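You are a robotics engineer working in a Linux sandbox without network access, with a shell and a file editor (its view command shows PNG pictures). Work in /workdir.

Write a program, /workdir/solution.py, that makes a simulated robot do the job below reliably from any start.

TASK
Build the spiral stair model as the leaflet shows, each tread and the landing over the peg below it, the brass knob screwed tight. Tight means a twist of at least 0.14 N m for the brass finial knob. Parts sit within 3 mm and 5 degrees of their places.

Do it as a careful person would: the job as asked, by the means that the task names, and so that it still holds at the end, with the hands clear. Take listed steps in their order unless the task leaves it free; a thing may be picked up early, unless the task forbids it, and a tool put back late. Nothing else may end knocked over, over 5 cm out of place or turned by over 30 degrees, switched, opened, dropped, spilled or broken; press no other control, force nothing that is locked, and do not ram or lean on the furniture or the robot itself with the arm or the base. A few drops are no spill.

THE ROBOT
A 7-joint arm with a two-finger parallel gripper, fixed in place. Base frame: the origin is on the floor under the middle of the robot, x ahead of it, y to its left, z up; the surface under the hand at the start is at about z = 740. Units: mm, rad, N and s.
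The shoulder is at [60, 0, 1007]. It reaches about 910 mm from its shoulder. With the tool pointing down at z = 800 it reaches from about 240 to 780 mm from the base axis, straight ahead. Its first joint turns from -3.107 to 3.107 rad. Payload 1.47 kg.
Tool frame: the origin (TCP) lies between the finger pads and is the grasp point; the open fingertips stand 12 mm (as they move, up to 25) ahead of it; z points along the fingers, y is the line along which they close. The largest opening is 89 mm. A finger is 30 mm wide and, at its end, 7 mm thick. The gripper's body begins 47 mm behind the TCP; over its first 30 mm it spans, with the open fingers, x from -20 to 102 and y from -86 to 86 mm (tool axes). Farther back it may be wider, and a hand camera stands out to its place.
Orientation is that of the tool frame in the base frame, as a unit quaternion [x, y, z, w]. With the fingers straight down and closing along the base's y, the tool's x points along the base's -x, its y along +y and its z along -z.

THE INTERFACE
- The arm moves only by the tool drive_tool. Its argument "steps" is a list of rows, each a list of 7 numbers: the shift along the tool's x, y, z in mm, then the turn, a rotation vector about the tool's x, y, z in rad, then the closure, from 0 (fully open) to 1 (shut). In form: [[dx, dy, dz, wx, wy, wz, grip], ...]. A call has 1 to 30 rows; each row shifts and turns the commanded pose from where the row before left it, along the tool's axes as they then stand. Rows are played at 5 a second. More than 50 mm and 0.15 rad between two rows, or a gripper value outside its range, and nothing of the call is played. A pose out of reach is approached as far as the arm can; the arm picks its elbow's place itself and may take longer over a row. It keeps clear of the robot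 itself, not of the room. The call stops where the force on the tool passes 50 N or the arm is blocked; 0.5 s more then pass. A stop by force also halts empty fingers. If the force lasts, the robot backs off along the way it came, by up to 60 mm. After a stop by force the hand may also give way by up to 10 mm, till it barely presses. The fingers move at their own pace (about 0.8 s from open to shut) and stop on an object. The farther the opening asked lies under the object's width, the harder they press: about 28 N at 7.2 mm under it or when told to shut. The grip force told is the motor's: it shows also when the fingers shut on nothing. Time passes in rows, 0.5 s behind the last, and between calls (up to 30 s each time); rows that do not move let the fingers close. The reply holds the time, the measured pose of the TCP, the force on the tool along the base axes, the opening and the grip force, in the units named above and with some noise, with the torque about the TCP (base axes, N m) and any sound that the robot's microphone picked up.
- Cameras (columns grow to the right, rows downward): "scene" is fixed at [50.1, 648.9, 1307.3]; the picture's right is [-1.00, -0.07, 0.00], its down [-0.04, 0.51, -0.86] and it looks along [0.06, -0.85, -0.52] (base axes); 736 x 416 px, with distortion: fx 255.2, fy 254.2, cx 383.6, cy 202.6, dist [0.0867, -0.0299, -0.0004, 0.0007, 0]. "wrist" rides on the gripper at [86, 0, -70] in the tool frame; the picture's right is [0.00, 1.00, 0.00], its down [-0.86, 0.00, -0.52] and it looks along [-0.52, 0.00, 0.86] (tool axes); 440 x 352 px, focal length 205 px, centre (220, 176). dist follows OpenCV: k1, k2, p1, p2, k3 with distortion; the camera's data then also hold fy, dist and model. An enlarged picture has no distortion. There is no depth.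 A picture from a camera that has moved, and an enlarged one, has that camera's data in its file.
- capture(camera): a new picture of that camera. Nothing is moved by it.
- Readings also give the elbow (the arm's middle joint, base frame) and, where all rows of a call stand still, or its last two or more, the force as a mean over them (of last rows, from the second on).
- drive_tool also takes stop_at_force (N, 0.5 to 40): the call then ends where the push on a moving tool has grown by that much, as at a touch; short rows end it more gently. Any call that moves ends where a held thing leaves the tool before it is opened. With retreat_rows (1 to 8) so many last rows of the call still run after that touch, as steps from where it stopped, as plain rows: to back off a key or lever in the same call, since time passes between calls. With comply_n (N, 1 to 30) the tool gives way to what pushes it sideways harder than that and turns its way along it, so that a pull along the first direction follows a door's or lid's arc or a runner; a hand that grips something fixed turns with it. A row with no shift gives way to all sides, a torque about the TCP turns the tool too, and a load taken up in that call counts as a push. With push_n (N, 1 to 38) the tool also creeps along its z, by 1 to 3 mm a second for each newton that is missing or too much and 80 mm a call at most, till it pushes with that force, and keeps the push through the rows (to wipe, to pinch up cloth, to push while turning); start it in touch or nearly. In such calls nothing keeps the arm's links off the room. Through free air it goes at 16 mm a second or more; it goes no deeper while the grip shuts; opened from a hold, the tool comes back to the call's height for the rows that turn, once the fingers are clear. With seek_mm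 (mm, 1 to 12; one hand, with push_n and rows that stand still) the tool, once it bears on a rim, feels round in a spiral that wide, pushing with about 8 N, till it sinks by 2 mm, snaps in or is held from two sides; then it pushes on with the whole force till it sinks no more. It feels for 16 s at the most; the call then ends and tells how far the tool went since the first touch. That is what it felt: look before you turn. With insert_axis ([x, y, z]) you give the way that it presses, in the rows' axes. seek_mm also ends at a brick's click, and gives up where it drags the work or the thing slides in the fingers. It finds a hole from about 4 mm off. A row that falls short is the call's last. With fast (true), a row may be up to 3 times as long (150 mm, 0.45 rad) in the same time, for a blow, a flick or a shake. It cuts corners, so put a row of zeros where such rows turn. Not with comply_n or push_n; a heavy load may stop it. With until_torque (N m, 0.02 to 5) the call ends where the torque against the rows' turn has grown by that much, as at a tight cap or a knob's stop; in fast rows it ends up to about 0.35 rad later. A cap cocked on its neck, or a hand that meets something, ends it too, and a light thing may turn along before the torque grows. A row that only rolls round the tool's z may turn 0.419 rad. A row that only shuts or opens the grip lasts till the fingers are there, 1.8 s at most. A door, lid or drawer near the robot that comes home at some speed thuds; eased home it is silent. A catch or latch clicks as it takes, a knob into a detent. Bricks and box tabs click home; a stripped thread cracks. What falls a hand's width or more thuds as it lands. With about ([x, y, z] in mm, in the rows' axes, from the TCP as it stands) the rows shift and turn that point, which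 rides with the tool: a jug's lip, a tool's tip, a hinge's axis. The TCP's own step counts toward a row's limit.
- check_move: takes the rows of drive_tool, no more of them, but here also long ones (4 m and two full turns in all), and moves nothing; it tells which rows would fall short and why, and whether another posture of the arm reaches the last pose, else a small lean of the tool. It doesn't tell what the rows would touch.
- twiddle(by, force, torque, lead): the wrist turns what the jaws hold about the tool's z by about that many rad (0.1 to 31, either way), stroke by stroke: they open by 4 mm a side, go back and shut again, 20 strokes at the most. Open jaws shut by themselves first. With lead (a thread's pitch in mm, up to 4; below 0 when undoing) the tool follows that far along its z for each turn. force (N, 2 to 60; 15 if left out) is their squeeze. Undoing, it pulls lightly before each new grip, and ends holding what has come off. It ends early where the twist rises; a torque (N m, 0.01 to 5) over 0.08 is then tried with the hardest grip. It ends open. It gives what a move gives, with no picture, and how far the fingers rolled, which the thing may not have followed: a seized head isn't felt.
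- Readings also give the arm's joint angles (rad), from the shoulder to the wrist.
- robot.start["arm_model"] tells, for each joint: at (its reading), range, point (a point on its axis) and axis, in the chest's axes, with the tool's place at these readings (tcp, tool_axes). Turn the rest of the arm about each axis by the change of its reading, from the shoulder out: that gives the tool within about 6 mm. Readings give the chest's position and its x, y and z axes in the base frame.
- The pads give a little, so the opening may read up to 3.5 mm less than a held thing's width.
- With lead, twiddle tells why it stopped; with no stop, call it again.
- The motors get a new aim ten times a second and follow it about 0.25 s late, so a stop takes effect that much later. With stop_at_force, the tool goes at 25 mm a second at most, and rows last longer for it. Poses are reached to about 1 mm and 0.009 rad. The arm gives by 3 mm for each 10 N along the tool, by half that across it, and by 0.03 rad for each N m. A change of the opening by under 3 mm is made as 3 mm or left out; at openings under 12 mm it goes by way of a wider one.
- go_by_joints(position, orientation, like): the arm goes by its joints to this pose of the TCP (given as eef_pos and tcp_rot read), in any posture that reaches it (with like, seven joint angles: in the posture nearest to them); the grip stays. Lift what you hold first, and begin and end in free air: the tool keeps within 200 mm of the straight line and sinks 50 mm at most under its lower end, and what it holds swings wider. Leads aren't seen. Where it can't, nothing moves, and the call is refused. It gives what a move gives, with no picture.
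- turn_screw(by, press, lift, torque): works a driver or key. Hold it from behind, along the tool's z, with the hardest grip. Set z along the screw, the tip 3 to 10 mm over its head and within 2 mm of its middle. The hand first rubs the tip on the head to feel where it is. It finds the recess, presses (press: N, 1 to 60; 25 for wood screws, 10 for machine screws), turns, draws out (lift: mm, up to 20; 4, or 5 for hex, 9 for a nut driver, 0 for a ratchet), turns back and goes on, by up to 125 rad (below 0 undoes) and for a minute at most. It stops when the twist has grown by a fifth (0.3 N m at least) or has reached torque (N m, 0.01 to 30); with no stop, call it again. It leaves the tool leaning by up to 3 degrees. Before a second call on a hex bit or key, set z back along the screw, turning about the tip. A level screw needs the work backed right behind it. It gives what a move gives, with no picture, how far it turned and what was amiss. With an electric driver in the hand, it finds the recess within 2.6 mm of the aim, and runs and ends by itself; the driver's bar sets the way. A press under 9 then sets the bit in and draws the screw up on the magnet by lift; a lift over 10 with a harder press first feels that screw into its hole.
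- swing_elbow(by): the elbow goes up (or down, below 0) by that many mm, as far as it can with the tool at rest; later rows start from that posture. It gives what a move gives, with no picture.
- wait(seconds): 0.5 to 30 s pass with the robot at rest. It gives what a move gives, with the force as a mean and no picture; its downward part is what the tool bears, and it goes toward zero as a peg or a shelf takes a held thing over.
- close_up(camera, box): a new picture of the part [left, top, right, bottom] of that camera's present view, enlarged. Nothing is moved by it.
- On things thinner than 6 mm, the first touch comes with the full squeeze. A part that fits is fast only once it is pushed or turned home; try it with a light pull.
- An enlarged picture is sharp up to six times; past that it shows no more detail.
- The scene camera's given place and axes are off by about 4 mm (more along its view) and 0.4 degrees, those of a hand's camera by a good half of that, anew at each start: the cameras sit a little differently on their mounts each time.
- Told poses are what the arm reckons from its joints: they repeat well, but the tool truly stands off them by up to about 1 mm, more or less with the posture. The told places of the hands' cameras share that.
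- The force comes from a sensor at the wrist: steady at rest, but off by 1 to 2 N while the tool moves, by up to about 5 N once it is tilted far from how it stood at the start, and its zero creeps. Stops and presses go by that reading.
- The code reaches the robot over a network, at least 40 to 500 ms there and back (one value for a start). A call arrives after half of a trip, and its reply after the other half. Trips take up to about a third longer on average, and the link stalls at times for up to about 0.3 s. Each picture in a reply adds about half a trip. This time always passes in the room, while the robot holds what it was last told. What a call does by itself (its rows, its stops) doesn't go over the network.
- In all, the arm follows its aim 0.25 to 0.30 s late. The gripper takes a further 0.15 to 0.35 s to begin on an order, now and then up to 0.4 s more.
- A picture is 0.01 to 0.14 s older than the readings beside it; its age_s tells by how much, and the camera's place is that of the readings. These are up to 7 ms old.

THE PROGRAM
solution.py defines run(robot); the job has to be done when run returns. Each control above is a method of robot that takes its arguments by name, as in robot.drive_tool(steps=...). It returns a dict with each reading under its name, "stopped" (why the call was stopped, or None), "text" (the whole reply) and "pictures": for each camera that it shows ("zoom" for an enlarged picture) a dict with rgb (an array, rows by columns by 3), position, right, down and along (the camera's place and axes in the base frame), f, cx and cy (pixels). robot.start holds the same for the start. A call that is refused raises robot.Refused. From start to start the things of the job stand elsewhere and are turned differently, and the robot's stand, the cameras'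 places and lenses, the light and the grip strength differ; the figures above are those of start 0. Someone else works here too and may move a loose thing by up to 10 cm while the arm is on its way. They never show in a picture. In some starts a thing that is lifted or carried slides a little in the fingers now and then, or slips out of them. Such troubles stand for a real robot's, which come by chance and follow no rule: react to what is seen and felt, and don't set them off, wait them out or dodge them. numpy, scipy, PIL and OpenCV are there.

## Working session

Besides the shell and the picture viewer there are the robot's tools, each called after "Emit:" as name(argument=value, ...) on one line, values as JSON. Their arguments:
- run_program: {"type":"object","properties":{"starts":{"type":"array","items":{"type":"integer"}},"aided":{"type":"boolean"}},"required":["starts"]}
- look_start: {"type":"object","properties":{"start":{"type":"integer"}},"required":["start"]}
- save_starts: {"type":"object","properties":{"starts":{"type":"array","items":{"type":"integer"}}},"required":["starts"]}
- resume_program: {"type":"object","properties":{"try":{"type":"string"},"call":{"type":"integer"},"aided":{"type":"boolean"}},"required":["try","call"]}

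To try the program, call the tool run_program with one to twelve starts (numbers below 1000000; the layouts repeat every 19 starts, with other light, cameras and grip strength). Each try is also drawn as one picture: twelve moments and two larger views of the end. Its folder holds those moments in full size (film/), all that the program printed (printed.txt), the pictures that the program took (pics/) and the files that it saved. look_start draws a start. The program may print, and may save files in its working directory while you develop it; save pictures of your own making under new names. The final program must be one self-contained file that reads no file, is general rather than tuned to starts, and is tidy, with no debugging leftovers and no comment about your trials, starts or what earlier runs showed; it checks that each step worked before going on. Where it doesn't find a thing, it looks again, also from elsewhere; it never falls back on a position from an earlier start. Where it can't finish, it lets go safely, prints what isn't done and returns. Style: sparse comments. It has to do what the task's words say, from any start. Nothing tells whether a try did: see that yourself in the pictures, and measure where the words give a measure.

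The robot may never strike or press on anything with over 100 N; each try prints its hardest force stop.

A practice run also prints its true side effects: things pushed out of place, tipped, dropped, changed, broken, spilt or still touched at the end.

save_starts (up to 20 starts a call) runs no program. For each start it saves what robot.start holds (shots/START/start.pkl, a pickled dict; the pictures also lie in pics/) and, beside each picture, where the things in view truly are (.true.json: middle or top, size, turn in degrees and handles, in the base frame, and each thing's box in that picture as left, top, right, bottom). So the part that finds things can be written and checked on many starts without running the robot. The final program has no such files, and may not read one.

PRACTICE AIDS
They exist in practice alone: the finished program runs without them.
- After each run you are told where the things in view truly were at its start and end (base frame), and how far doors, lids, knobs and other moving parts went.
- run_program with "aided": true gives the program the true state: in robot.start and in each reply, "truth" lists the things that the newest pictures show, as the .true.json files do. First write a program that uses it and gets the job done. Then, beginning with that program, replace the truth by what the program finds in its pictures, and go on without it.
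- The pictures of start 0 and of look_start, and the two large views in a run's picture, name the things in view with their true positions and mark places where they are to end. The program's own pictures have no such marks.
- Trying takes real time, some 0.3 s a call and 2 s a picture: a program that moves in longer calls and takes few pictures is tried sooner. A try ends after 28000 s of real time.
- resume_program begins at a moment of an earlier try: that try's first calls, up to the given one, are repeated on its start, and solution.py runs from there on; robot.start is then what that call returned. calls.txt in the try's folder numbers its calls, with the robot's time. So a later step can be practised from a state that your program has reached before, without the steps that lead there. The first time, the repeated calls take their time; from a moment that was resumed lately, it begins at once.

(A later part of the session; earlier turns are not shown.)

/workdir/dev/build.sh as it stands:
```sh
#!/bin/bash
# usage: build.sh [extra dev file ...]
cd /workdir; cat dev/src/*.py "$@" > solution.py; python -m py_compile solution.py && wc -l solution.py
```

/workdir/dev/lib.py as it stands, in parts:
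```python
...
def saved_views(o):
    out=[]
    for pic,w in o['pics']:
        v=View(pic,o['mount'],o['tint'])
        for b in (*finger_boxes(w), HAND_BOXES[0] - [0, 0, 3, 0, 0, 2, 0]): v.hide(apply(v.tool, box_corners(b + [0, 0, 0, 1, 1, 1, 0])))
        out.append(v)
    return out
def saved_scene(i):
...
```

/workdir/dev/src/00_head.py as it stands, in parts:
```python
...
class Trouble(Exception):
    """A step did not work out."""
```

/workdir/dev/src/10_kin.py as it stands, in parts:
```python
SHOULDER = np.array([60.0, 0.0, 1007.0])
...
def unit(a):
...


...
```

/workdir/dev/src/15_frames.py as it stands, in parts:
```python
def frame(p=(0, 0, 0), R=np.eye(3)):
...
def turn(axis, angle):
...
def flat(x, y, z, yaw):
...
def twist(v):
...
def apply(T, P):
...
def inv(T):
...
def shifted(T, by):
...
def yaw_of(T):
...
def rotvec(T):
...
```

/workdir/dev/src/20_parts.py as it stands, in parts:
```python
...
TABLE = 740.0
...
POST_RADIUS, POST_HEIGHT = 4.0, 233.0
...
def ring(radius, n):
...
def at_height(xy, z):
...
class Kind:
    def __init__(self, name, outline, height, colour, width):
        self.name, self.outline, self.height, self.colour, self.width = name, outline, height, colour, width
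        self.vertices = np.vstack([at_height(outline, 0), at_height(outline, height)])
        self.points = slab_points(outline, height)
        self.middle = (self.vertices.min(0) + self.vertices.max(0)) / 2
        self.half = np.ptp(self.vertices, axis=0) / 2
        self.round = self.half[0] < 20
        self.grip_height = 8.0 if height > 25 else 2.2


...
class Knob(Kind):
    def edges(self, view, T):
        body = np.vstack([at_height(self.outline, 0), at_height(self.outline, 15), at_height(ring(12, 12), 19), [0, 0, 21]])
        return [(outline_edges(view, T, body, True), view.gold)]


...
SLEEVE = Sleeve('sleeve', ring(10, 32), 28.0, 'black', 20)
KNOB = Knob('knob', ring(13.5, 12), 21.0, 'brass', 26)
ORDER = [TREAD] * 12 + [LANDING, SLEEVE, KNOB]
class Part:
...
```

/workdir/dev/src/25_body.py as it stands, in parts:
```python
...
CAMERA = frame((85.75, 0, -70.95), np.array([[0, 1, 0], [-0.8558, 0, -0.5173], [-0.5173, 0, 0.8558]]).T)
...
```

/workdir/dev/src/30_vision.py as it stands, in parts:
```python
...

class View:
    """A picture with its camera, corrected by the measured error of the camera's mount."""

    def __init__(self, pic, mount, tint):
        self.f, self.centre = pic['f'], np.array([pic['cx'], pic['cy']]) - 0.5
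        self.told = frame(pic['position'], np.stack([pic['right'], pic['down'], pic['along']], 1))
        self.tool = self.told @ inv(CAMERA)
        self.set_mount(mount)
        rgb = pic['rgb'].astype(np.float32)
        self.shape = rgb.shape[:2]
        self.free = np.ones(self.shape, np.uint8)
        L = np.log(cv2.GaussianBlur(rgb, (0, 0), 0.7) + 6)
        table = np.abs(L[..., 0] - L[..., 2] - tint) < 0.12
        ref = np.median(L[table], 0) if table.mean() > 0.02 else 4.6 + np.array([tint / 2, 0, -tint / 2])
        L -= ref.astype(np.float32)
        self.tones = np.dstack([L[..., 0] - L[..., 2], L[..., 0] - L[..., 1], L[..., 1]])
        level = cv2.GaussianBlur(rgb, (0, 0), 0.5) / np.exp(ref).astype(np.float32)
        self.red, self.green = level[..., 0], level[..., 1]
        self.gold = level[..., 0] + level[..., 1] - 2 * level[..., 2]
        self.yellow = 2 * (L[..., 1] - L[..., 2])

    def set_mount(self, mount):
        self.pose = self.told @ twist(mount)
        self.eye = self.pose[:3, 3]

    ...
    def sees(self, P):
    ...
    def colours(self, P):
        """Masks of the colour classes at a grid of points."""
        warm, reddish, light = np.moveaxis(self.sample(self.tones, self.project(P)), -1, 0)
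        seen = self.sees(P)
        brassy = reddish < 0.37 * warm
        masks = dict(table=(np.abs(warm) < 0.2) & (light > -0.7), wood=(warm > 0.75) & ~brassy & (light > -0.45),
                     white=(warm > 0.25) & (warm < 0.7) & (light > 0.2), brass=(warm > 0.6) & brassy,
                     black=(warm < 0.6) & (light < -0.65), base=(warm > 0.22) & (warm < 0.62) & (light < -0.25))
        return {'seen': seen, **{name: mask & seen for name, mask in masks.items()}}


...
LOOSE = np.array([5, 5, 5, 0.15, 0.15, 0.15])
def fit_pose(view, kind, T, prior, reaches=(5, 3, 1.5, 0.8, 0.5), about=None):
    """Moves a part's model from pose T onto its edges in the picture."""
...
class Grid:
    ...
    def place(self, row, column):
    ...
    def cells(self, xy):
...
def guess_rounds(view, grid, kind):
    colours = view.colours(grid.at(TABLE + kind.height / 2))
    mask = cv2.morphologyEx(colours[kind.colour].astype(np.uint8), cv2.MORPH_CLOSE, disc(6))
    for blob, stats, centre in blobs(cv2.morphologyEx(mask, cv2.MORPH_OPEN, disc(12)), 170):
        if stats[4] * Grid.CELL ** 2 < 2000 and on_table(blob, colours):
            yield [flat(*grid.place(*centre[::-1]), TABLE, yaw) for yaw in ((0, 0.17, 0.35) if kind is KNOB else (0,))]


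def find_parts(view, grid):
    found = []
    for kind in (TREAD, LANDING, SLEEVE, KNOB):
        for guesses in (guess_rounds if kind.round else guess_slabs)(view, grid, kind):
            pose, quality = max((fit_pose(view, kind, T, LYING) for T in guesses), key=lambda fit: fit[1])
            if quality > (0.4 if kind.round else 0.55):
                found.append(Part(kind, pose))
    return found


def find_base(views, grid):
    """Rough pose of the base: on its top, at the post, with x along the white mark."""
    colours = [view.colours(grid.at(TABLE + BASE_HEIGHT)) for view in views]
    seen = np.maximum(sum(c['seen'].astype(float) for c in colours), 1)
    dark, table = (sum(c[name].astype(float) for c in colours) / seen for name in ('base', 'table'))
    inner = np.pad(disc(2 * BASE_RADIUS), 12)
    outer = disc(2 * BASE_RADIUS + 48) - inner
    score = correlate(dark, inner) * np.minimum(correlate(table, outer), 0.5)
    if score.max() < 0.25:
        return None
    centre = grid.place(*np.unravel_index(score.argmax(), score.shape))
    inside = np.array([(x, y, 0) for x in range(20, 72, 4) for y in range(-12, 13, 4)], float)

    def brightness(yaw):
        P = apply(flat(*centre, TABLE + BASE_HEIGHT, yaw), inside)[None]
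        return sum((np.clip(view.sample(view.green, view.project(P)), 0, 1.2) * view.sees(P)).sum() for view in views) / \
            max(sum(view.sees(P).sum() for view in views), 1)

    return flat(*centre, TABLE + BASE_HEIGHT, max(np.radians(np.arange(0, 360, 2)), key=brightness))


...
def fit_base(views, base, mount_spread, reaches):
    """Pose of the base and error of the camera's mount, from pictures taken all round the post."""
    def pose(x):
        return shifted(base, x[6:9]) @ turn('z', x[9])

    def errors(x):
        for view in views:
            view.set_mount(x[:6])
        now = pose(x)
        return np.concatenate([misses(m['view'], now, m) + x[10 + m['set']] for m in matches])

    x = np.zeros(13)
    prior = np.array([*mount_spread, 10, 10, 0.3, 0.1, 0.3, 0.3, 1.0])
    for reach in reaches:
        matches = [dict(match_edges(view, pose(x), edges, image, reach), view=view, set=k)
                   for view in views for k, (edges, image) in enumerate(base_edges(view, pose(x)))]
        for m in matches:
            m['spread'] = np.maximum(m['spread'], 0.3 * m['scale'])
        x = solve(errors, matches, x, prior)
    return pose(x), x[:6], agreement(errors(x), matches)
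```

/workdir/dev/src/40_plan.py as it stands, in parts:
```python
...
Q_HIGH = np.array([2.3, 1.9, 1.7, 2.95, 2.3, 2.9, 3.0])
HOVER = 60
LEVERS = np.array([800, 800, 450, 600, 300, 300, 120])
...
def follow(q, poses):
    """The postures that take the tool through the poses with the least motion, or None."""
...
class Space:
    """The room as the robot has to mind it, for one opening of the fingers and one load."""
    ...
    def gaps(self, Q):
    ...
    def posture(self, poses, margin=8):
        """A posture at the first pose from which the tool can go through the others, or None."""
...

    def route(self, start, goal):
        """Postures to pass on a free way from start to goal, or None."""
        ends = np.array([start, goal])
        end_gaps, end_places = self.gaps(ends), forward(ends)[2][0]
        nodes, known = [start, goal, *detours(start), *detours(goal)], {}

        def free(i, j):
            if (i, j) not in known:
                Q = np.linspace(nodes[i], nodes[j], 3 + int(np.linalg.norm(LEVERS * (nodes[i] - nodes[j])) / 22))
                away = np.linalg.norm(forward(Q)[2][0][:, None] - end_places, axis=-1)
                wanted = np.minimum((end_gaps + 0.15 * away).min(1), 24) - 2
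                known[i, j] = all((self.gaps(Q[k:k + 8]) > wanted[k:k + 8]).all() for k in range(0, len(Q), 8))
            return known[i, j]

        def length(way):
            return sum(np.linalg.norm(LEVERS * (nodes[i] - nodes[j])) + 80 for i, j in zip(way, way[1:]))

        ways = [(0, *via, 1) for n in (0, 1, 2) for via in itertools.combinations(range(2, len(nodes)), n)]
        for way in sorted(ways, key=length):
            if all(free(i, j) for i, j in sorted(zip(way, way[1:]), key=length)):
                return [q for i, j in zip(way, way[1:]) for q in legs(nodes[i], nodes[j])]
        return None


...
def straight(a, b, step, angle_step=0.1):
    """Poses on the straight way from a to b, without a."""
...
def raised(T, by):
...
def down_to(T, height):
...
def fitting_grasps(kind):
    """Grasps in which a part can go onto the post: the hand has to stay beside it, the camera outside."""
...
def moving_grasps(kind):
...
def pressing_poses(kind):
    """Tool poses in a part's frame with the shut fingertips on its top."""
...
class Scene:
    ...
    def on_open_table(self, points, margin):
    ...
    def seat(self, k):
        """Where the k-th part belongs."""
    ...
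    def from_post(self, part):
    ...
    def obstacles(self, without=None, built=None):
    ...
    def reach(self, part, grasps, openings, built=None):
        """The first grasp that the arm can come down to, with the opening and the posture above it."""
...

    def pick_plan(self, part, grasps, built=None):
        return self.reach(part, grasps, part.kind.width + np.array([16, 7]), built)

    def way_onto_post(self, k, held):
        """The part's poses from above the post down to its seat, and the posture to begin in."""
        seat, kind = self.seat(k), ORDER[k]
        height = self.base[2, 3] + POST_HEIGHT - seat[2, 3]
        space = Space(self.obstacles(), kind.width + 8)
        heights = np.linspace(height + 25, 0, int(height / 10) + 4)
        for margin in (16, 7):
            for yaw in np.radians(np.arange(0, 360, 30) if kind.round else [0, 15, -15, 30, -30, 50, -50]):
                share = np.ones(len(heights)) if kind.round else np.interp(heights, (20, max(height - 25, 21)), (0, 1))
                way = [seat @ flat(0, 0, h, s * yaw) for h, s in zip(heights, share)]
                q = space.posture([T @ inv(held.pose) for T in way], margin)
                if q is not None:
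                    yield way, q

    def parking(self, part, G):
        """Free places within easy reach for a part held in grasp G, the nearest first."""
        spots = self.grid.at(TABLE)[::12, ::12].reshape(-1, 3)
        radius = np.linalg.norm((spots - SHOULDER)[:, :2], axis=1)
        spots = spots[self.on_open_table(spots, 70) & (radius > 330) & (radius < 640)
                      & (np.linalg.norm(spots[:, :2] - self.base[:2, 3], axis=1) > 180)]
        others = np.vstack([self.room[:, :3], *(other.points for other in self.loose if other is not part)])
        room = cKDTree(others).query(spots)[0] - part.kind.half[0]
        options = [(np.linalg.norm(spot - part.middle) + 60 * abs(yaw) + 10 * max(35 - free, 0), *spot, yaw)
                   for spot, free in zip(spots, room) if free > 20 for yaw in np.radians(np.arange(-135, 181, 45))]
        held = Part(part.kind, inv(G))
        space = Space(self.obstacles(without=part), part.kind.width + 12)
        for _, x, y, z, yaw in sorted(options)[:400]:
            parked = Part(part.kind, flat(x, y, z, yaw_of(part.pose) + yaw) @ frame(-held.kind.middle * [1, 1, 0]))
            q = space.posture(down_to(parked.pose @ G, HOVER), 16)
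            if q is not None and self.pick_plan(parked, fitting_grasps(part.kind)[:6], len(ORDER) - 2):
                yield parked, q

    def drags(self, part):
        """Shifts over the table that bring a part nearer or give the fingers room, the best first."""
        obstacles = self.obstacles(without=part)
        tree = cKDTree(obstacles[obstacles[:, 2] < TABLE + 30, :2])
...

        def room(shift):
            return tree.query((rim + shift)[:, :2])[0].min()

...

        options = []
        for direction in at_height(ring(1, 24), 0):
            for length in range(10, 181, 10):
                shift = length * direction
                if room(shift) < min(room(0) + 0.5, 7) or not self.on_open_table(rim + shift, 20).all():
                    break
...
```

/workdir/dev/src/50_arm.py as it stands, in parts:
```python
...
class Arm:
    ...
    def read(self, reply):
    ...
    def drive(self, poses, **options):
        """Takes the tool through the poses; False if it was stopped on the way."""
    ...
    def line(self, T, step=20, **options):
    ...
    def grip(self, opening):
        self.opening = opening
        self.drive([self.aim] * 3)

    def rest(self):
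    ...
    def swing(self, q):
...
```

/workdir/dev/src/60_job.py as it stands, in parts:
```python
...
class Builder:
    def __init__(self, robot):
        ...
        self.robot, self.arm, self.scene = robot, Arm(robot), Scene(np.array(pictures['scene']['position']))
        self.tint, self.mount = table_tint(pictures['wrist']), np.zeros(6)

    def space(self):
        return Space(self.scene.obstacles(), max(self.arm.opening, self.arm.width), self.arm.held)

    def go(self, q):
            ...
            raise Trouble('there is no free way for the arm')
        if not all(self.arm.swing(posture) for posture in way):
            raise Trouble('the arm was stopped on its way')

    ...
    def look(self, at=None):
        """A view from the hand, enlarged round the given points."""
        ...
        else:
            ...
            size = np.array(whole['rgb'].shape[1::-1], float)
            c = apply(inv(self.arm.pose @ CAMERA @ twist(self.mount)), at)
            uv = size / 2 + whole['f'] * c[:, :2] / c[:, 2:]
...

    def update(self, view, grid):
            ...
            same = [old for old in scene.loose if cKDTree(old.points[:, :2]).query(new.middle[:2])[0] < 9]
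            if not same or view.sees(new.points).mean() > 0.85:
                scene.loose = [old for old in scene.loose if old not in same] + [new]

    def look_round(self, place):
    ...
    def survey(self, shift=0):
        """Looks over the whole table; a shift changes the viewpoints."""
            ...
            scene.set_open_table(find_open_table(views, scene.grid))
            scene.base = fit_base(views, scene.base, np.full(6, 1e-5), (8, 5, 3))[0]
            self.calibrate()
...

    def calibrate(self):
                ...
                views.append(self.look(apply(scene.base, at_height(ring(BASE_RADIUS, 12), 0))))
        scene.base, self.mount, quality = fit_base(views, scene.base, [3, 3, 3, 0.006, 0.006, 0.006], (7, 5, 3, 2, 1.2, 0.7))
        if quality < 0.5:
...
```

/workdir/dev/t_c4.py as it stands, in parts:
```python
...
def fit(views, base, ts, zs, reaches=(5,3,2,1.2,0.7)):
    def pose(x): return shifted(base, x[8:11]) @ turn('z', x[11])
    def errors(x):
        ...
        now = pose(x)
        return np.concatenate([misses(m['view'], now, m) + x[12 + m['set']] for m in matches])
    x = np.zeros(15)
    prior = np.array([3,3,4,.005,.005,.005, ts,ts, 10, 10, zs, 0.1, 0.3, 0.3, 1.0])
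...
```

```bash
cd /workdir; python - <<'E'
s=open('dev/src/30_vision.py').read()
s=s.replace('''    """A picture with its camera, corrected by the measured error of the camera's mount."""
''','''    """A picture with its camera. The mount error is a twist of the camera and two tilts of the wrist."""
''')
s=s.replace('''        self.told = frame(pic['position'], np.stack([pic['right'], pic['down'], pic['along']], 1))
        self.tool = self.told @ inv(CAMERA)
''','''        self.told = frame(pic['position'], np.stack([pic['right'], pic['down'], pic['along']], 1)) @ inv(CAMERA)
''')
s=s.replace('''        self.pose = self.told @ twist(mount)
''','''        self.tool = true_tool(self.told, mount)
        self.pose = self.tool @ CAMERA @ twist(mount[:6])
''')
s=s.replace('''class View:''','''def true_tool(told, mount):
    outward = unit((told[:3, 3] - SHOULDER) * [1, 1, 0])
    tilt = mount[6] * outward + mount[7] * np.array([-outward[1], outward[0], 0])
    return frame(told[:3, 3], Rotation.from_rotvec(tilt).as_matrix() @ told[:3, :3])


class View:''')
s=s.replace("black=(warm < 0.6) & (light < -0.65), base=(warm > 0.22) & (warm < 0.62) & (light < -0.25))",
 "black=(warm < 0.62) & (light < np.where(warm > 0.22, -0.15, -0.65)))")
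s=s.replace("for name in ('base', 'table')","for name in ('black', 'table')")
s=s.replace("yield [flat(*grid.place(*centre[::-1]), TABLE, yaw) for yaw in ((0, 0.17, 0.35) if kind is KNOB else (0,))]","yield [flat(*grid.place(*centre[::-1]), TABLE, 0)]")
s=s.replace("found.append(Part(kind, pose))","found.append(Part(kind, frame(pose[:3, 3]) if kind.round else pose))")
s=s.replace("x[6:9]) @ turn('z', x[9])","x[8:11]) @ turn('z', x[11])").replace("view.set_mount(x[:6])","view.set_mount(x[:8])").replace("x[10 + m['set']]","x[12 + m['set']]").replace("np.zeros(13)","np.zeros(15)").replace("return pose(x), x[:6], agr","return pose(x), x[:8], agr")
s=s.replace("10, 10, 0.3, 0.1, 0.3, 0.3, 1.0]","10, 10, 0.15, 0.1, 0.3, 0.3, 1.0]")
open('dev/src/30_vision.py','w').write(s)

s=open('dev/src/20_parts.py').read()
s=s.replace("at_height(ring(12, 12), 19)","at_height(ring(11.8, 32), 19)").replace("Knob('knob', ring(13.5, 12)","Knob('knob', ring(13.3, 32)")
open('dev/src/20_parts.py','w').write(s)

s=open('dev/src/40_plan.py').read()
a=s.index("    def way_onto_post(");b=s.index("    def parking(")
s=s[:a]+'''    def tip_height(self, k):
        return self.base[2, 3] + POST_HEIGHT - self.seat(k)[2, 3]

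    def on_post(self, k, height, swivel):
        """The k-th part so high over its seat. It is swivelled at the top and turns back on the way down."""
        share = 1 if ORDER[k].round else np.interp(height, (20, max(self.tip_height(k) - 25, 21)), (0, 1))
        return self.seat(k) @ flat(0, 0, height, share * swivel)

    def fitting_plan(self, k, G):
        """The swivel and the posture above the post from which the k-th part can be lowered in grasp G."""
        space = Space(self.obstacles(), ORDER[k].width + 8)
        heights = np.linspace(self.tip_height(k) + OVER_POST, 0, int(self.tip_height(k) / 12) + 4)
        if ORDER[k].round:
            swivels = np.radians([90, -90, 60, -60, 120, -120, 30, -30, 0]) - yaw_of(self.seat(k) @ G)
        else:
            swivels = np.radians([0, 15, -15, 30, -30, 50, -50])
        for margin, swivel in itertools.product((14, 5), swivels):
            q = space.posture([self.on_post(k, h, swivel) @ G for h in heights], margin)
            if q is not None:
                return swivel, q
        return None

'''+s[b:]
s=s.replace("HOVER = 60","HOVER, OVER_POST = 60, 22")
s=s.replace('''    def route(self, start''','''    def passable(self, q, poses):
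        path = follow(q, poses)
        return path is not None and self.gaps(path[1:]).min() > -1

    def route(self, start''')
s=s.replace("""        held = Part(part.kind, inv(G))
""","").replace("-held.kind.middle","-part.kind.middle")
s=s.replace("""        options = []
        for direction""","""        options, least_room = [], min(room(0) + 0.5, 7)
        least_margin = min(self.margin[self.grid.cells(rim)].min() - 1, 20)
        for direction""").replace("room(shift) < min(room(0) + 0.5, 7) or not self.on_open_table(rim + shift, 20).all()","room(shift) < least_room or not self.on_open_table(rim + shift, least_margin).all()")
s=s.replace("    def pick_plan(self, part, grasps, built=None):\n        return self.reach(part, grasps, part.kind.width + np.array([16, 7]), built)\n","    def pick_plan(self, part, grasps, built=None):\n        return self.reach(part, grasps, part.kind.openings, built)\n")
open('dev/src/40_plan.py','w').write(s)
s=open('dev/src/20_parts.py').read()
s=s.replace("        self.grip_height =","        self.openings = (width + 16, width + 7)\n        self.grip_height =")
open('dev/src/20_parts.py','w').write(s)

s=open('dev/src/50_arm.py').read()
s=s.replace("""        self.opening = opening
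        self.drive([self.aim] * 3)""","""        if opening != self.opening:
            self.opening = opening
            self.drive([self.aim])""")
open('dev/src/50_arm.py','w').write(s)

s=open('dev/src/60_job.py').read()
s=s.replace("np.zeros(6)","np.zeros(8)").replace("twist(self.mount))","twist(self.mount[:6]))").replace("np.full(6, 1e-5)","np.full(8, 1e-5)").replace("[3, 3, 3, 0.006, 0.006, 0.006]","[3, 3, 4] + [0.005] * 5")
s=s.replace("return Space(self.scene.obstacles(), max(self.arm.opening, self.arm.width), self.arm.held)","return Space(self.scene.obstacles(), self.arm.width, self.arm.held)")
s=s.replace("""            if not same or view.sees(new.points).mean() > 0.85:
""","""            if not same or view.sees(new.points).mean() > 0.85 and (same[0].kind.round or not new.kind.round):
""")
s+='''
    # Handling loose parts

    def approach(self, part, grasps, openings):
        """Looks at a part again from above and goes down to it. Gives the part as last seen and the grasp, or None."""
        arm, scene = self.arm, self.scene
        for _ in range(3):
            plan = scene.reach(part, grasps, openings)
            if plan is None:
                return None
            G, opening, q = plan
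            arm.grip(max(opening, 30))
            self.go(q)
            self.look_round(part.middle)
            moved, part = min(((np.linalg.norm(other.points - part.points, axis=1).max(), other)
                               for other in scene.loose if other.kind is part.kind), key=lambda x: x[0], default=(999, None))
            if moved > 150:
                raise Trouble('a part is no longer where it was')
            way = down_to(part.pose @ G, HOVER)
            if moved < 12 and Space(scene.obstacles(), opening).passable(arm.q, way):
                arm.grip(opening)
                if not arm.drive(way, stop_at_force=6):
                    arm.line(way[0])
                    raise Trouble(f'the fingers met something on their way to the {part.kind.name}')
                return part, G
        raise Trouble(f'the {part.kind.name} does not stay in one place')

    def pick(self, part, grasps):
        """Takes a part and lifts it; False if it cannot be reached in any of the grasps."""
        arm = self.arm
        reached = self.approach(part, grasps, part.kind.openings)
        if reached is None:
            return False
        part, G = reached
        held = inv(true_tool(arm.pose, self.mount)) @ part.pose
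        held[1], held[:3, 1] = inv(G)[1], inv(G)[:3, 1]
        arm.grip(0)
        if abs(arm.width - part.kind.width + 1) > 3:
            self.let_go(part.kind.openings[0])
            raise Trouble(f'the fingers did not close on the {part.kind.name}')
        self.scene.loose.remove(part)
        arm.held = Part(part.kind, frame(held[:3, 3], Rotation.from_matrix(held[:3, :3]).as_matrix()))
        arm.line(raised(arm.aim, HOVER))
        self.check_hold()
        return True

    def check_hold(self):
        arm = self.arm
        if arm.held and arm.width < arm.held.kind.width - 5:
            name, arm.held = arm.held.kind.name, None
            raise Trouble(f'the {name} slipped out of the fingers')

    def measure_hold(self):
        """Finds the held part in the fingers; gives how far it is from where it was thought to be."""
        arm, before = self.arm, self.arm.held
        view = self.look(apply(arm.pose, before.points))
        about = apply(inv(before.pose), (0, 0, 18))
        pose, quality = fit_pose(view, before.kind, view.tool @ before.pose, HELD, (3, 2, 1, 0.6, 0.4), about)
        if quality < 0.4:
            raise Trouble(f'the {before.kind.name} has moved in the fingers')
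        arm.held = Part(before.kind, inv(view.tool) @ pose)
        return np.linalg.norm(arm.held.points - before.points, axis=1).max()

    def let_go(self, opening, rise=HOVER):
        self.arm.held = None
        self.arm.grip(opening)
        self.arm.line(raised(self.arm.aim, rise))

    def park(self):
        """Puts the held part down at a free place within easy reach."""
        arm, scene = self.arm, self.scene
        kind, G = arm.held.kind, inv(arm.held.pose)
        for _ in range(4):
            parked, q = next(scene.parking(Part(kind, arm.pose @ arm.held.pose), G), (None, None))
            if parked is None:
                break
            self.go(q)
            self.look_round(parked.middle)
            if cKDTree(scene.obstacles()[:, :3]).query(parked.points)[0].min() > 14:
                arm.line(raised(parked.pose @ G, 12))
                arm.line(raised(parked.pose @ G, -2), 2, stop_at_force=3)
                self.check_hold()
                self.let_go(kind.width + 12)
                scene.loose.append(parked)
                return
        raise Trouble(f'there is no free place for the {kind.name}')

    def drag(self, part):
        """Slides a flat part over the table under the shut fingertips; False if that cannot be done."""
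        arm, scene = self.arm, self.scene
        space = Space(scene.obstacles(without=part), 0)
        poses = [raised(T, 4) for T in pressing_poses(part.kind)]
        poses = [G for G in poses if scene.reach(part, [G], [0])]
        for shift, G in itertools.product(scene.drags(part)[:12], poses[:25]):
            T = part.pose @ G
            way = [*down_to(T, HOVER), *straight(T, shifted(T, shift), 15), *down_to(shifted(T, shift), HOVER)[::-1]]
            if space.posture(way) is None or not self.approach(part, [G], [0]):
                continue
            if arm.line(raised(arm.aim, -8), 1, stop_at_force=3):
                raise Trouble(f'the fingertips did not find the {part.kind.name}')
            arm.line(raised(arm.aim, -1.2))
            arm.line(shifted(arm.aim, shift), 5, stop_at_force=10)
            self.let_go(0)
            arm.grip(30)
            self.look_round(part.middle + shift / 2)
            return True
        return False

    def move_aside(self, part):
        if self.pick(part, moving_grasps(part.kind)):
            self.park()
            return True
        return not part.kind.round and self.drag(part)

    # Building

    def step(self):
        """Fits the next part, or first frees one that is, or is about to be, out of the fingers' reach."""
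        scene, k = self.scene, self.scene.built
        parts = sorted(scene.loose, key=scene.from_post)
        wanted = [part for part in parts if part.kind is ORDER[k]]
        if not wanted:
            raise Trouble(f'no {ORDER[k].name} is in sight')
        grasps = [G for G in fitting_grasps(ORDER[k]) if ORDER[k].round or scene.fitting_plan(k, G)]
        choice = next((part for part in wanted if scene.pick_plan(part, grasps)), None)
        awkward = [part for part in parts if part is not choice and not scene.pick_plan(part, fitting_grasps(part.kind), k + 1)]
        awkward += [part for part in wanted if choice is None and part not in awkward]
        in_the_way = [other for part in awkward for other in parts
                      if other not in awkward and np.linalg.norm(other.middle - part.middle) < 115]
        if any(self.move_aside(part) for part in awkward + in_the_way):
            return
        if choice is None:
            raise Trouble(f'no {ORDER[k].name} can be reached')
        if self.pick(choice, grasps):
            self.fit_on(k)
'''
s=s.replace("""        if not all(self.arm.swing(posture) for posture in way):
            raise""","""        arrived = all(self.arm.swing(posture) for posture in way)
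        self.check_hold()
        if not arrived:
            raise""")
open('dev/src/60_job.py','w').write(s)
s=open('dev/src/30_vision.py').read()
s=s.replace("LOOSE =","HELD = np.array([2, 1, 2, 0.02, 0.06, 0.02])\nLOOSE =")
open('dev/src/30_vision.py','w').write(s)
E
cat > dev/log.py <<'E'

import pickle, time as _time, functools
np.set_printoptions(precision=2, suppress=True, linewidth=170)
def _fmt(v):
    if isinstance(v, Part): return f'{v.kind.name}{v.middle[:2].round()}/{np.degrees(yaw_of(v.pose)):.0f}'
    if isinstance(v, tuple): return '(' + ','.join(map(_fmt, v)) + ')'
    if isinstance(v, list): return f'[{len(v)}]'
    if isinstance(v, np.ndarray) and v.shape == (4, 4): return f'T{v[:3,3].round(1)}'
    if isinstance(v, (float, np.floating)): return f'{v:.2f}'
    return str(v)[:60]
_depth = [0]; _now = [0, 0]
def _trace(cls, name):
    f = getattr(cls, name)
    @functools.wraps(f)
    def g(self, *a, **k):
        print('  ' * _depth[0] + f'> {name} {" ".join(map(_fmt, a))} @{_now[1]} {_now[0]:.0f}s')
        _depth[0] += 1
        try:
            r = f(self, *a, **k)
        except Exception as e:
            print('  ' * _depth[0] + f'! {name}: {e!r}'); raise
        finally:
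            _depth[0] -= 1
        if r is not None and r is not True: print('  ' * _depth[0] + f'< {name} {_fmt(r)}')
        return r
    setattr(cls, name, g)
def _spy(robot):
    for name in ('capture', 'close_up', 'drive_tool', 'go_by_joints', 'wait', 'twiddle', 'check_move', 'swing_elbow'):
        def w(f, name):
            def g(**k):
                r = f(**k); _now[1] += 1; _now[0] = r.get('time_s', _now[0])
                if r.get('stopped') or name == 'twiddle': print('  ' * _depth[0] + f'# {name} @{_now[1]}: {(r["stopped"] or "")[:70]} F={r.get("wrist_force")} w={r.get("width")}', r['text'][:400] if name == 'twiddle' else '')
                return r
            return g
        setattr(robot, name, w(getattr(robot, name), name))
def _hold(T):
    G = inv(T); return f'{G[:3,3]} rot {np.degrees(rotvec(G @ turn("x", np.pi)))}'
_mh = Builder.measure_hold
def _measure_hold(self):
    a = self.arm.held; r = _mh(self); b = self.arm.held
    D = inv(a.pose) @ b.pose
    print('  ' * _depth[0] + f'hold change {D[:3,3]} rot {np.degrees(rotvec(D))} w={self.arm.width}')
    return r
Builder.measure_hold = _measure_hold
for _n in ('survey', 'calibrate', 'pick', 'park', 'drag', 'fit_on', 'recover', 'screw', 'thread', 'lower', 'inspect', 'finish', 'upright'):
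    if hasattr(Builder, _n): _trace(Builder, _n)
E
cat > dev/exp4.py <<'E'

def fit_on(self, k):
    arm, scene = self.arm, self.scene
    self.measure_hold()
    swivel, q = scene.fitting_plan(k, inv(arm.held.pose))
    self.go(q)
    self.measure_hold()
    top = scene.tip_height(k)
    def tool(h, off=(0, 0)):
        return scene.on_post(k, h, swivel) @ frame((*off, 0)) @ inv(arm.held.pose)
    def local(F): return scene.on_post(k, top, swivel)[:3, :3].T @ F
    print('K', k, 'swivel', swivel)
    offs = [(0, 0), (1, 0), (-1, 0), (0, 1), (0, -1), (2, 0), (-2, 0), (0, 2), (0, -2), (3, 0), (0, 0)] if k < 3 else [(0, 0)]
    for off in offs:
        arm.line(tool(top + 3, off)); arm.rest(); zero = arm.force; e0 = local((arm.pose - arm.aim)[:3, 3])
        ok = arm.line(tool(top - 8, off), 0.7, stop_at_force=(3, 5, 8, 5)[min(k, 3)]); f1 = local(arm.force - zero)
        arm.rest()
        print('  off', off, ok, 'h', round((arm.pose @ arm.held.pose)[2, 3] - scene.seat(k)[2, 3] - top, 2), 'track', e0, local((arm.pose - arm.aim)[:3, 3]), 'F', f1, local(arm.force - zero))
        if not ok and k < 3:
            arm.line(tool(top + 4, off)); self.measure_hold()
    if not ok: raise Trouble('no')
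    for a, b in ((top - 8, top / 2), (top / 2, 10)):
        ok = arm.drive([tool(h) for h in np.linspace(a, b, int((a - b) / 5) + 2)[1:]], stop_at_force=8); arm.rest()
        print('  down', ok, local(arm.force - zero), local((arm.pose - arm.aim)[:3, 3]))
    ok = arm.line(tool(-2), 0.8, stop_at_force=4)
    print('  seat', ok, (arm.pose @ arm.held.pose)[2, 3] - scene.seat(k)[2, 3], local(arm.force - zero))
    kind = arm.held.kind
    self.let_go(kind.width + 8)
    view = self.look(apply(scene.seat(k), kind.points))
    T, quality = fit_pose(view, kind, scene.seat(k), LOOSE)
    D = inv(scene.seat(k)) @ T
    print('  seen', D[:3, 3], np.degrees(rotvec(D)), quality)
    scene.built += 1
Builder.fit_on = fit_on
def run(robot):
    _spy(robot)
    b = Builder(robot)
    b.survey()
    print(b.scene.base[:3, 3], b.mount[:3], b.mount[3:] * 1000)
    while b.scene.built < 5: b.step()
E
dev/build.sh dev/log.py dev/exp4.py
sed -i "s/v=View(pic,o\['mount'\],o\['tint'\])/v=View(pic,np.append(o['mount'],[0,0])[:8],o['tint'])/" dev/lib.py
cat > dev/t_plan2.py <<'E'
from lib import *
for i in map(int,sys.argv[1:]) if sys.argv[1:] else range(19):
    S=saved_scene(i); t0=time.time(); out=[]
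    for p in S.loose:
        r=np.linalg.norm((p.middle-SHOULDER)[:2])
        if S.pick_plan(p,fitting_grasps(p.kind)): c='.'
        elif S.pick_plan(p,moving_grasps(p.kind)): c='.' if next(S.parking(p,S.pick_plan(p,moving_grasps(p.kind))[0]),None) else 'NOPARK'
        elif not p.kind.round and S.reach(p,[raised(T,4) for T in pressing_poses(p.kind)],[0]): c='drag'+str(np.round(S.drags(p)[:1]))
        else: c='NONE'
        if c!='.': out.append(f'{p.kind.name[0]}{r:.0f}/{S.from_post(p):.0f}:{c}')
    t1=time.time(); ok=[]
    for k in (0,1,6,7,12,13,14):
        S.built=k; ok.append([None if r is None else round(np.degrees(r[0])) for r in [S.fitting_plan(k,G) for G in fitting_grasps(ORDER[k])[:4 if k<13 else 1]]])
    print(i,' '.join(out),ok[:3],round(t1-t0,1),round(time.time()-t1,1))
E
cd dev; python t_plan2.py
```

```text
1269 solution.py
0  [[None, None, None, None], [0, 0, 0, 0], [-15, -15, -15, 0]] 1.9 0.9
1  [[0, 0, 0, 15], [0, 0, 0, 0], [15, 15, 15, 0]] 1.0 0.9
2  [[15, 0, 30, 50], [0, 0, 15, 15], [0, 0, 0, 0]] 0.5 1.3
3 t499/96:drag[[-17.  10.   0.]] [[15, 0, 30, 50], [0, 0, 15, 15], [0, 0, 0, 0]] 1.2 1.3
4 l752/192:drag[[-64. -64.   0.]] [[50, 30, 50, 50], [15, 0, 30, 30], [0, 0, 0, 0]] 0.8 2.0
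5 t776/283:drag[[-78. -78.   0.]] [[0, 0, None, 30], [0, 0, 0, 0], [0, 0, 0, 0]] 1.2 0.7
6 l811/280:drag[[-69. -40.   0.]] [[0, 0, 0, 15], [0, 0, 0, 0], [15, 15, 15, 0]] 1.4 0.8
7  [[0, 0, 0, 15], [0, 0, 0, 0], [50, 15, None, 0]] 0.8 1.7
8 t785/240:drag[[-110.    0.    0.]] t792/401:drag[[-130.    0.    0.]] [[0, 0, 0, 15], [0, 0, 0, 0], [15, 15, 15, 0]] 1.3 1.2
9 t722/181:drag[[-25. -43.   0.]] l626/111:drag[[  8. -29.   0.]] [[0, 0, 15, 30], [0, 0, 0, 0], [0, 0, 0, 0]] 4.6 0.9
10 t786/294:drag[[-145.   39.    0.]] t783/383:drag[[-95. -55.   0.]] [[0, 0, 15, 30], [0, 0, 0, 0], [0, 0, 0, 0]] 2.1 1.2
11  [[0, 0, 15, 15], [0, 0, 0, 0], [-15, -15, -15, 0]] 1.5 1.2
12  [[0, 0, 15, 30], [0, 0, 0, 0], [0, 0, 0, 0]] 0.8 0.9
13 t824/278:drag[[-85.  85.   0.]] [[0, 0, 0, 15], [0, 0, 0, 0], [15, 15, 15, 0]] 1.1 1.1
14 t855/388:drag[[ -80. -139.    0.]] [[15, 0, 30, 50], [0, 0, 15, 15], [0, 0, 0, 0]] 2.6 1.5
15  [[15, 0, 30, 50], [0, 0, 15, 15], [0, 0, 0, 0]] 1.3 1.3
16  [[0, 0, 15, 15], [0, 0, 0, 0], [-15, -15, -15, 0]] 1.6 1.1
17 t659/97:drag[[-26.  97.   0.]] [[15, 0, 30, 50], [0, 0, 15, 15], [0, 0, 0, 0]] 1.7 1.2
18 t860/436:drag[[ -47. -174.    0.]] l812/345:drag[[-121.   70.    0.]] [[0, 0, 15, 15], [0, 0, 0, 0], [-15, -15, -15, 0]] 1.1 1.1
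```

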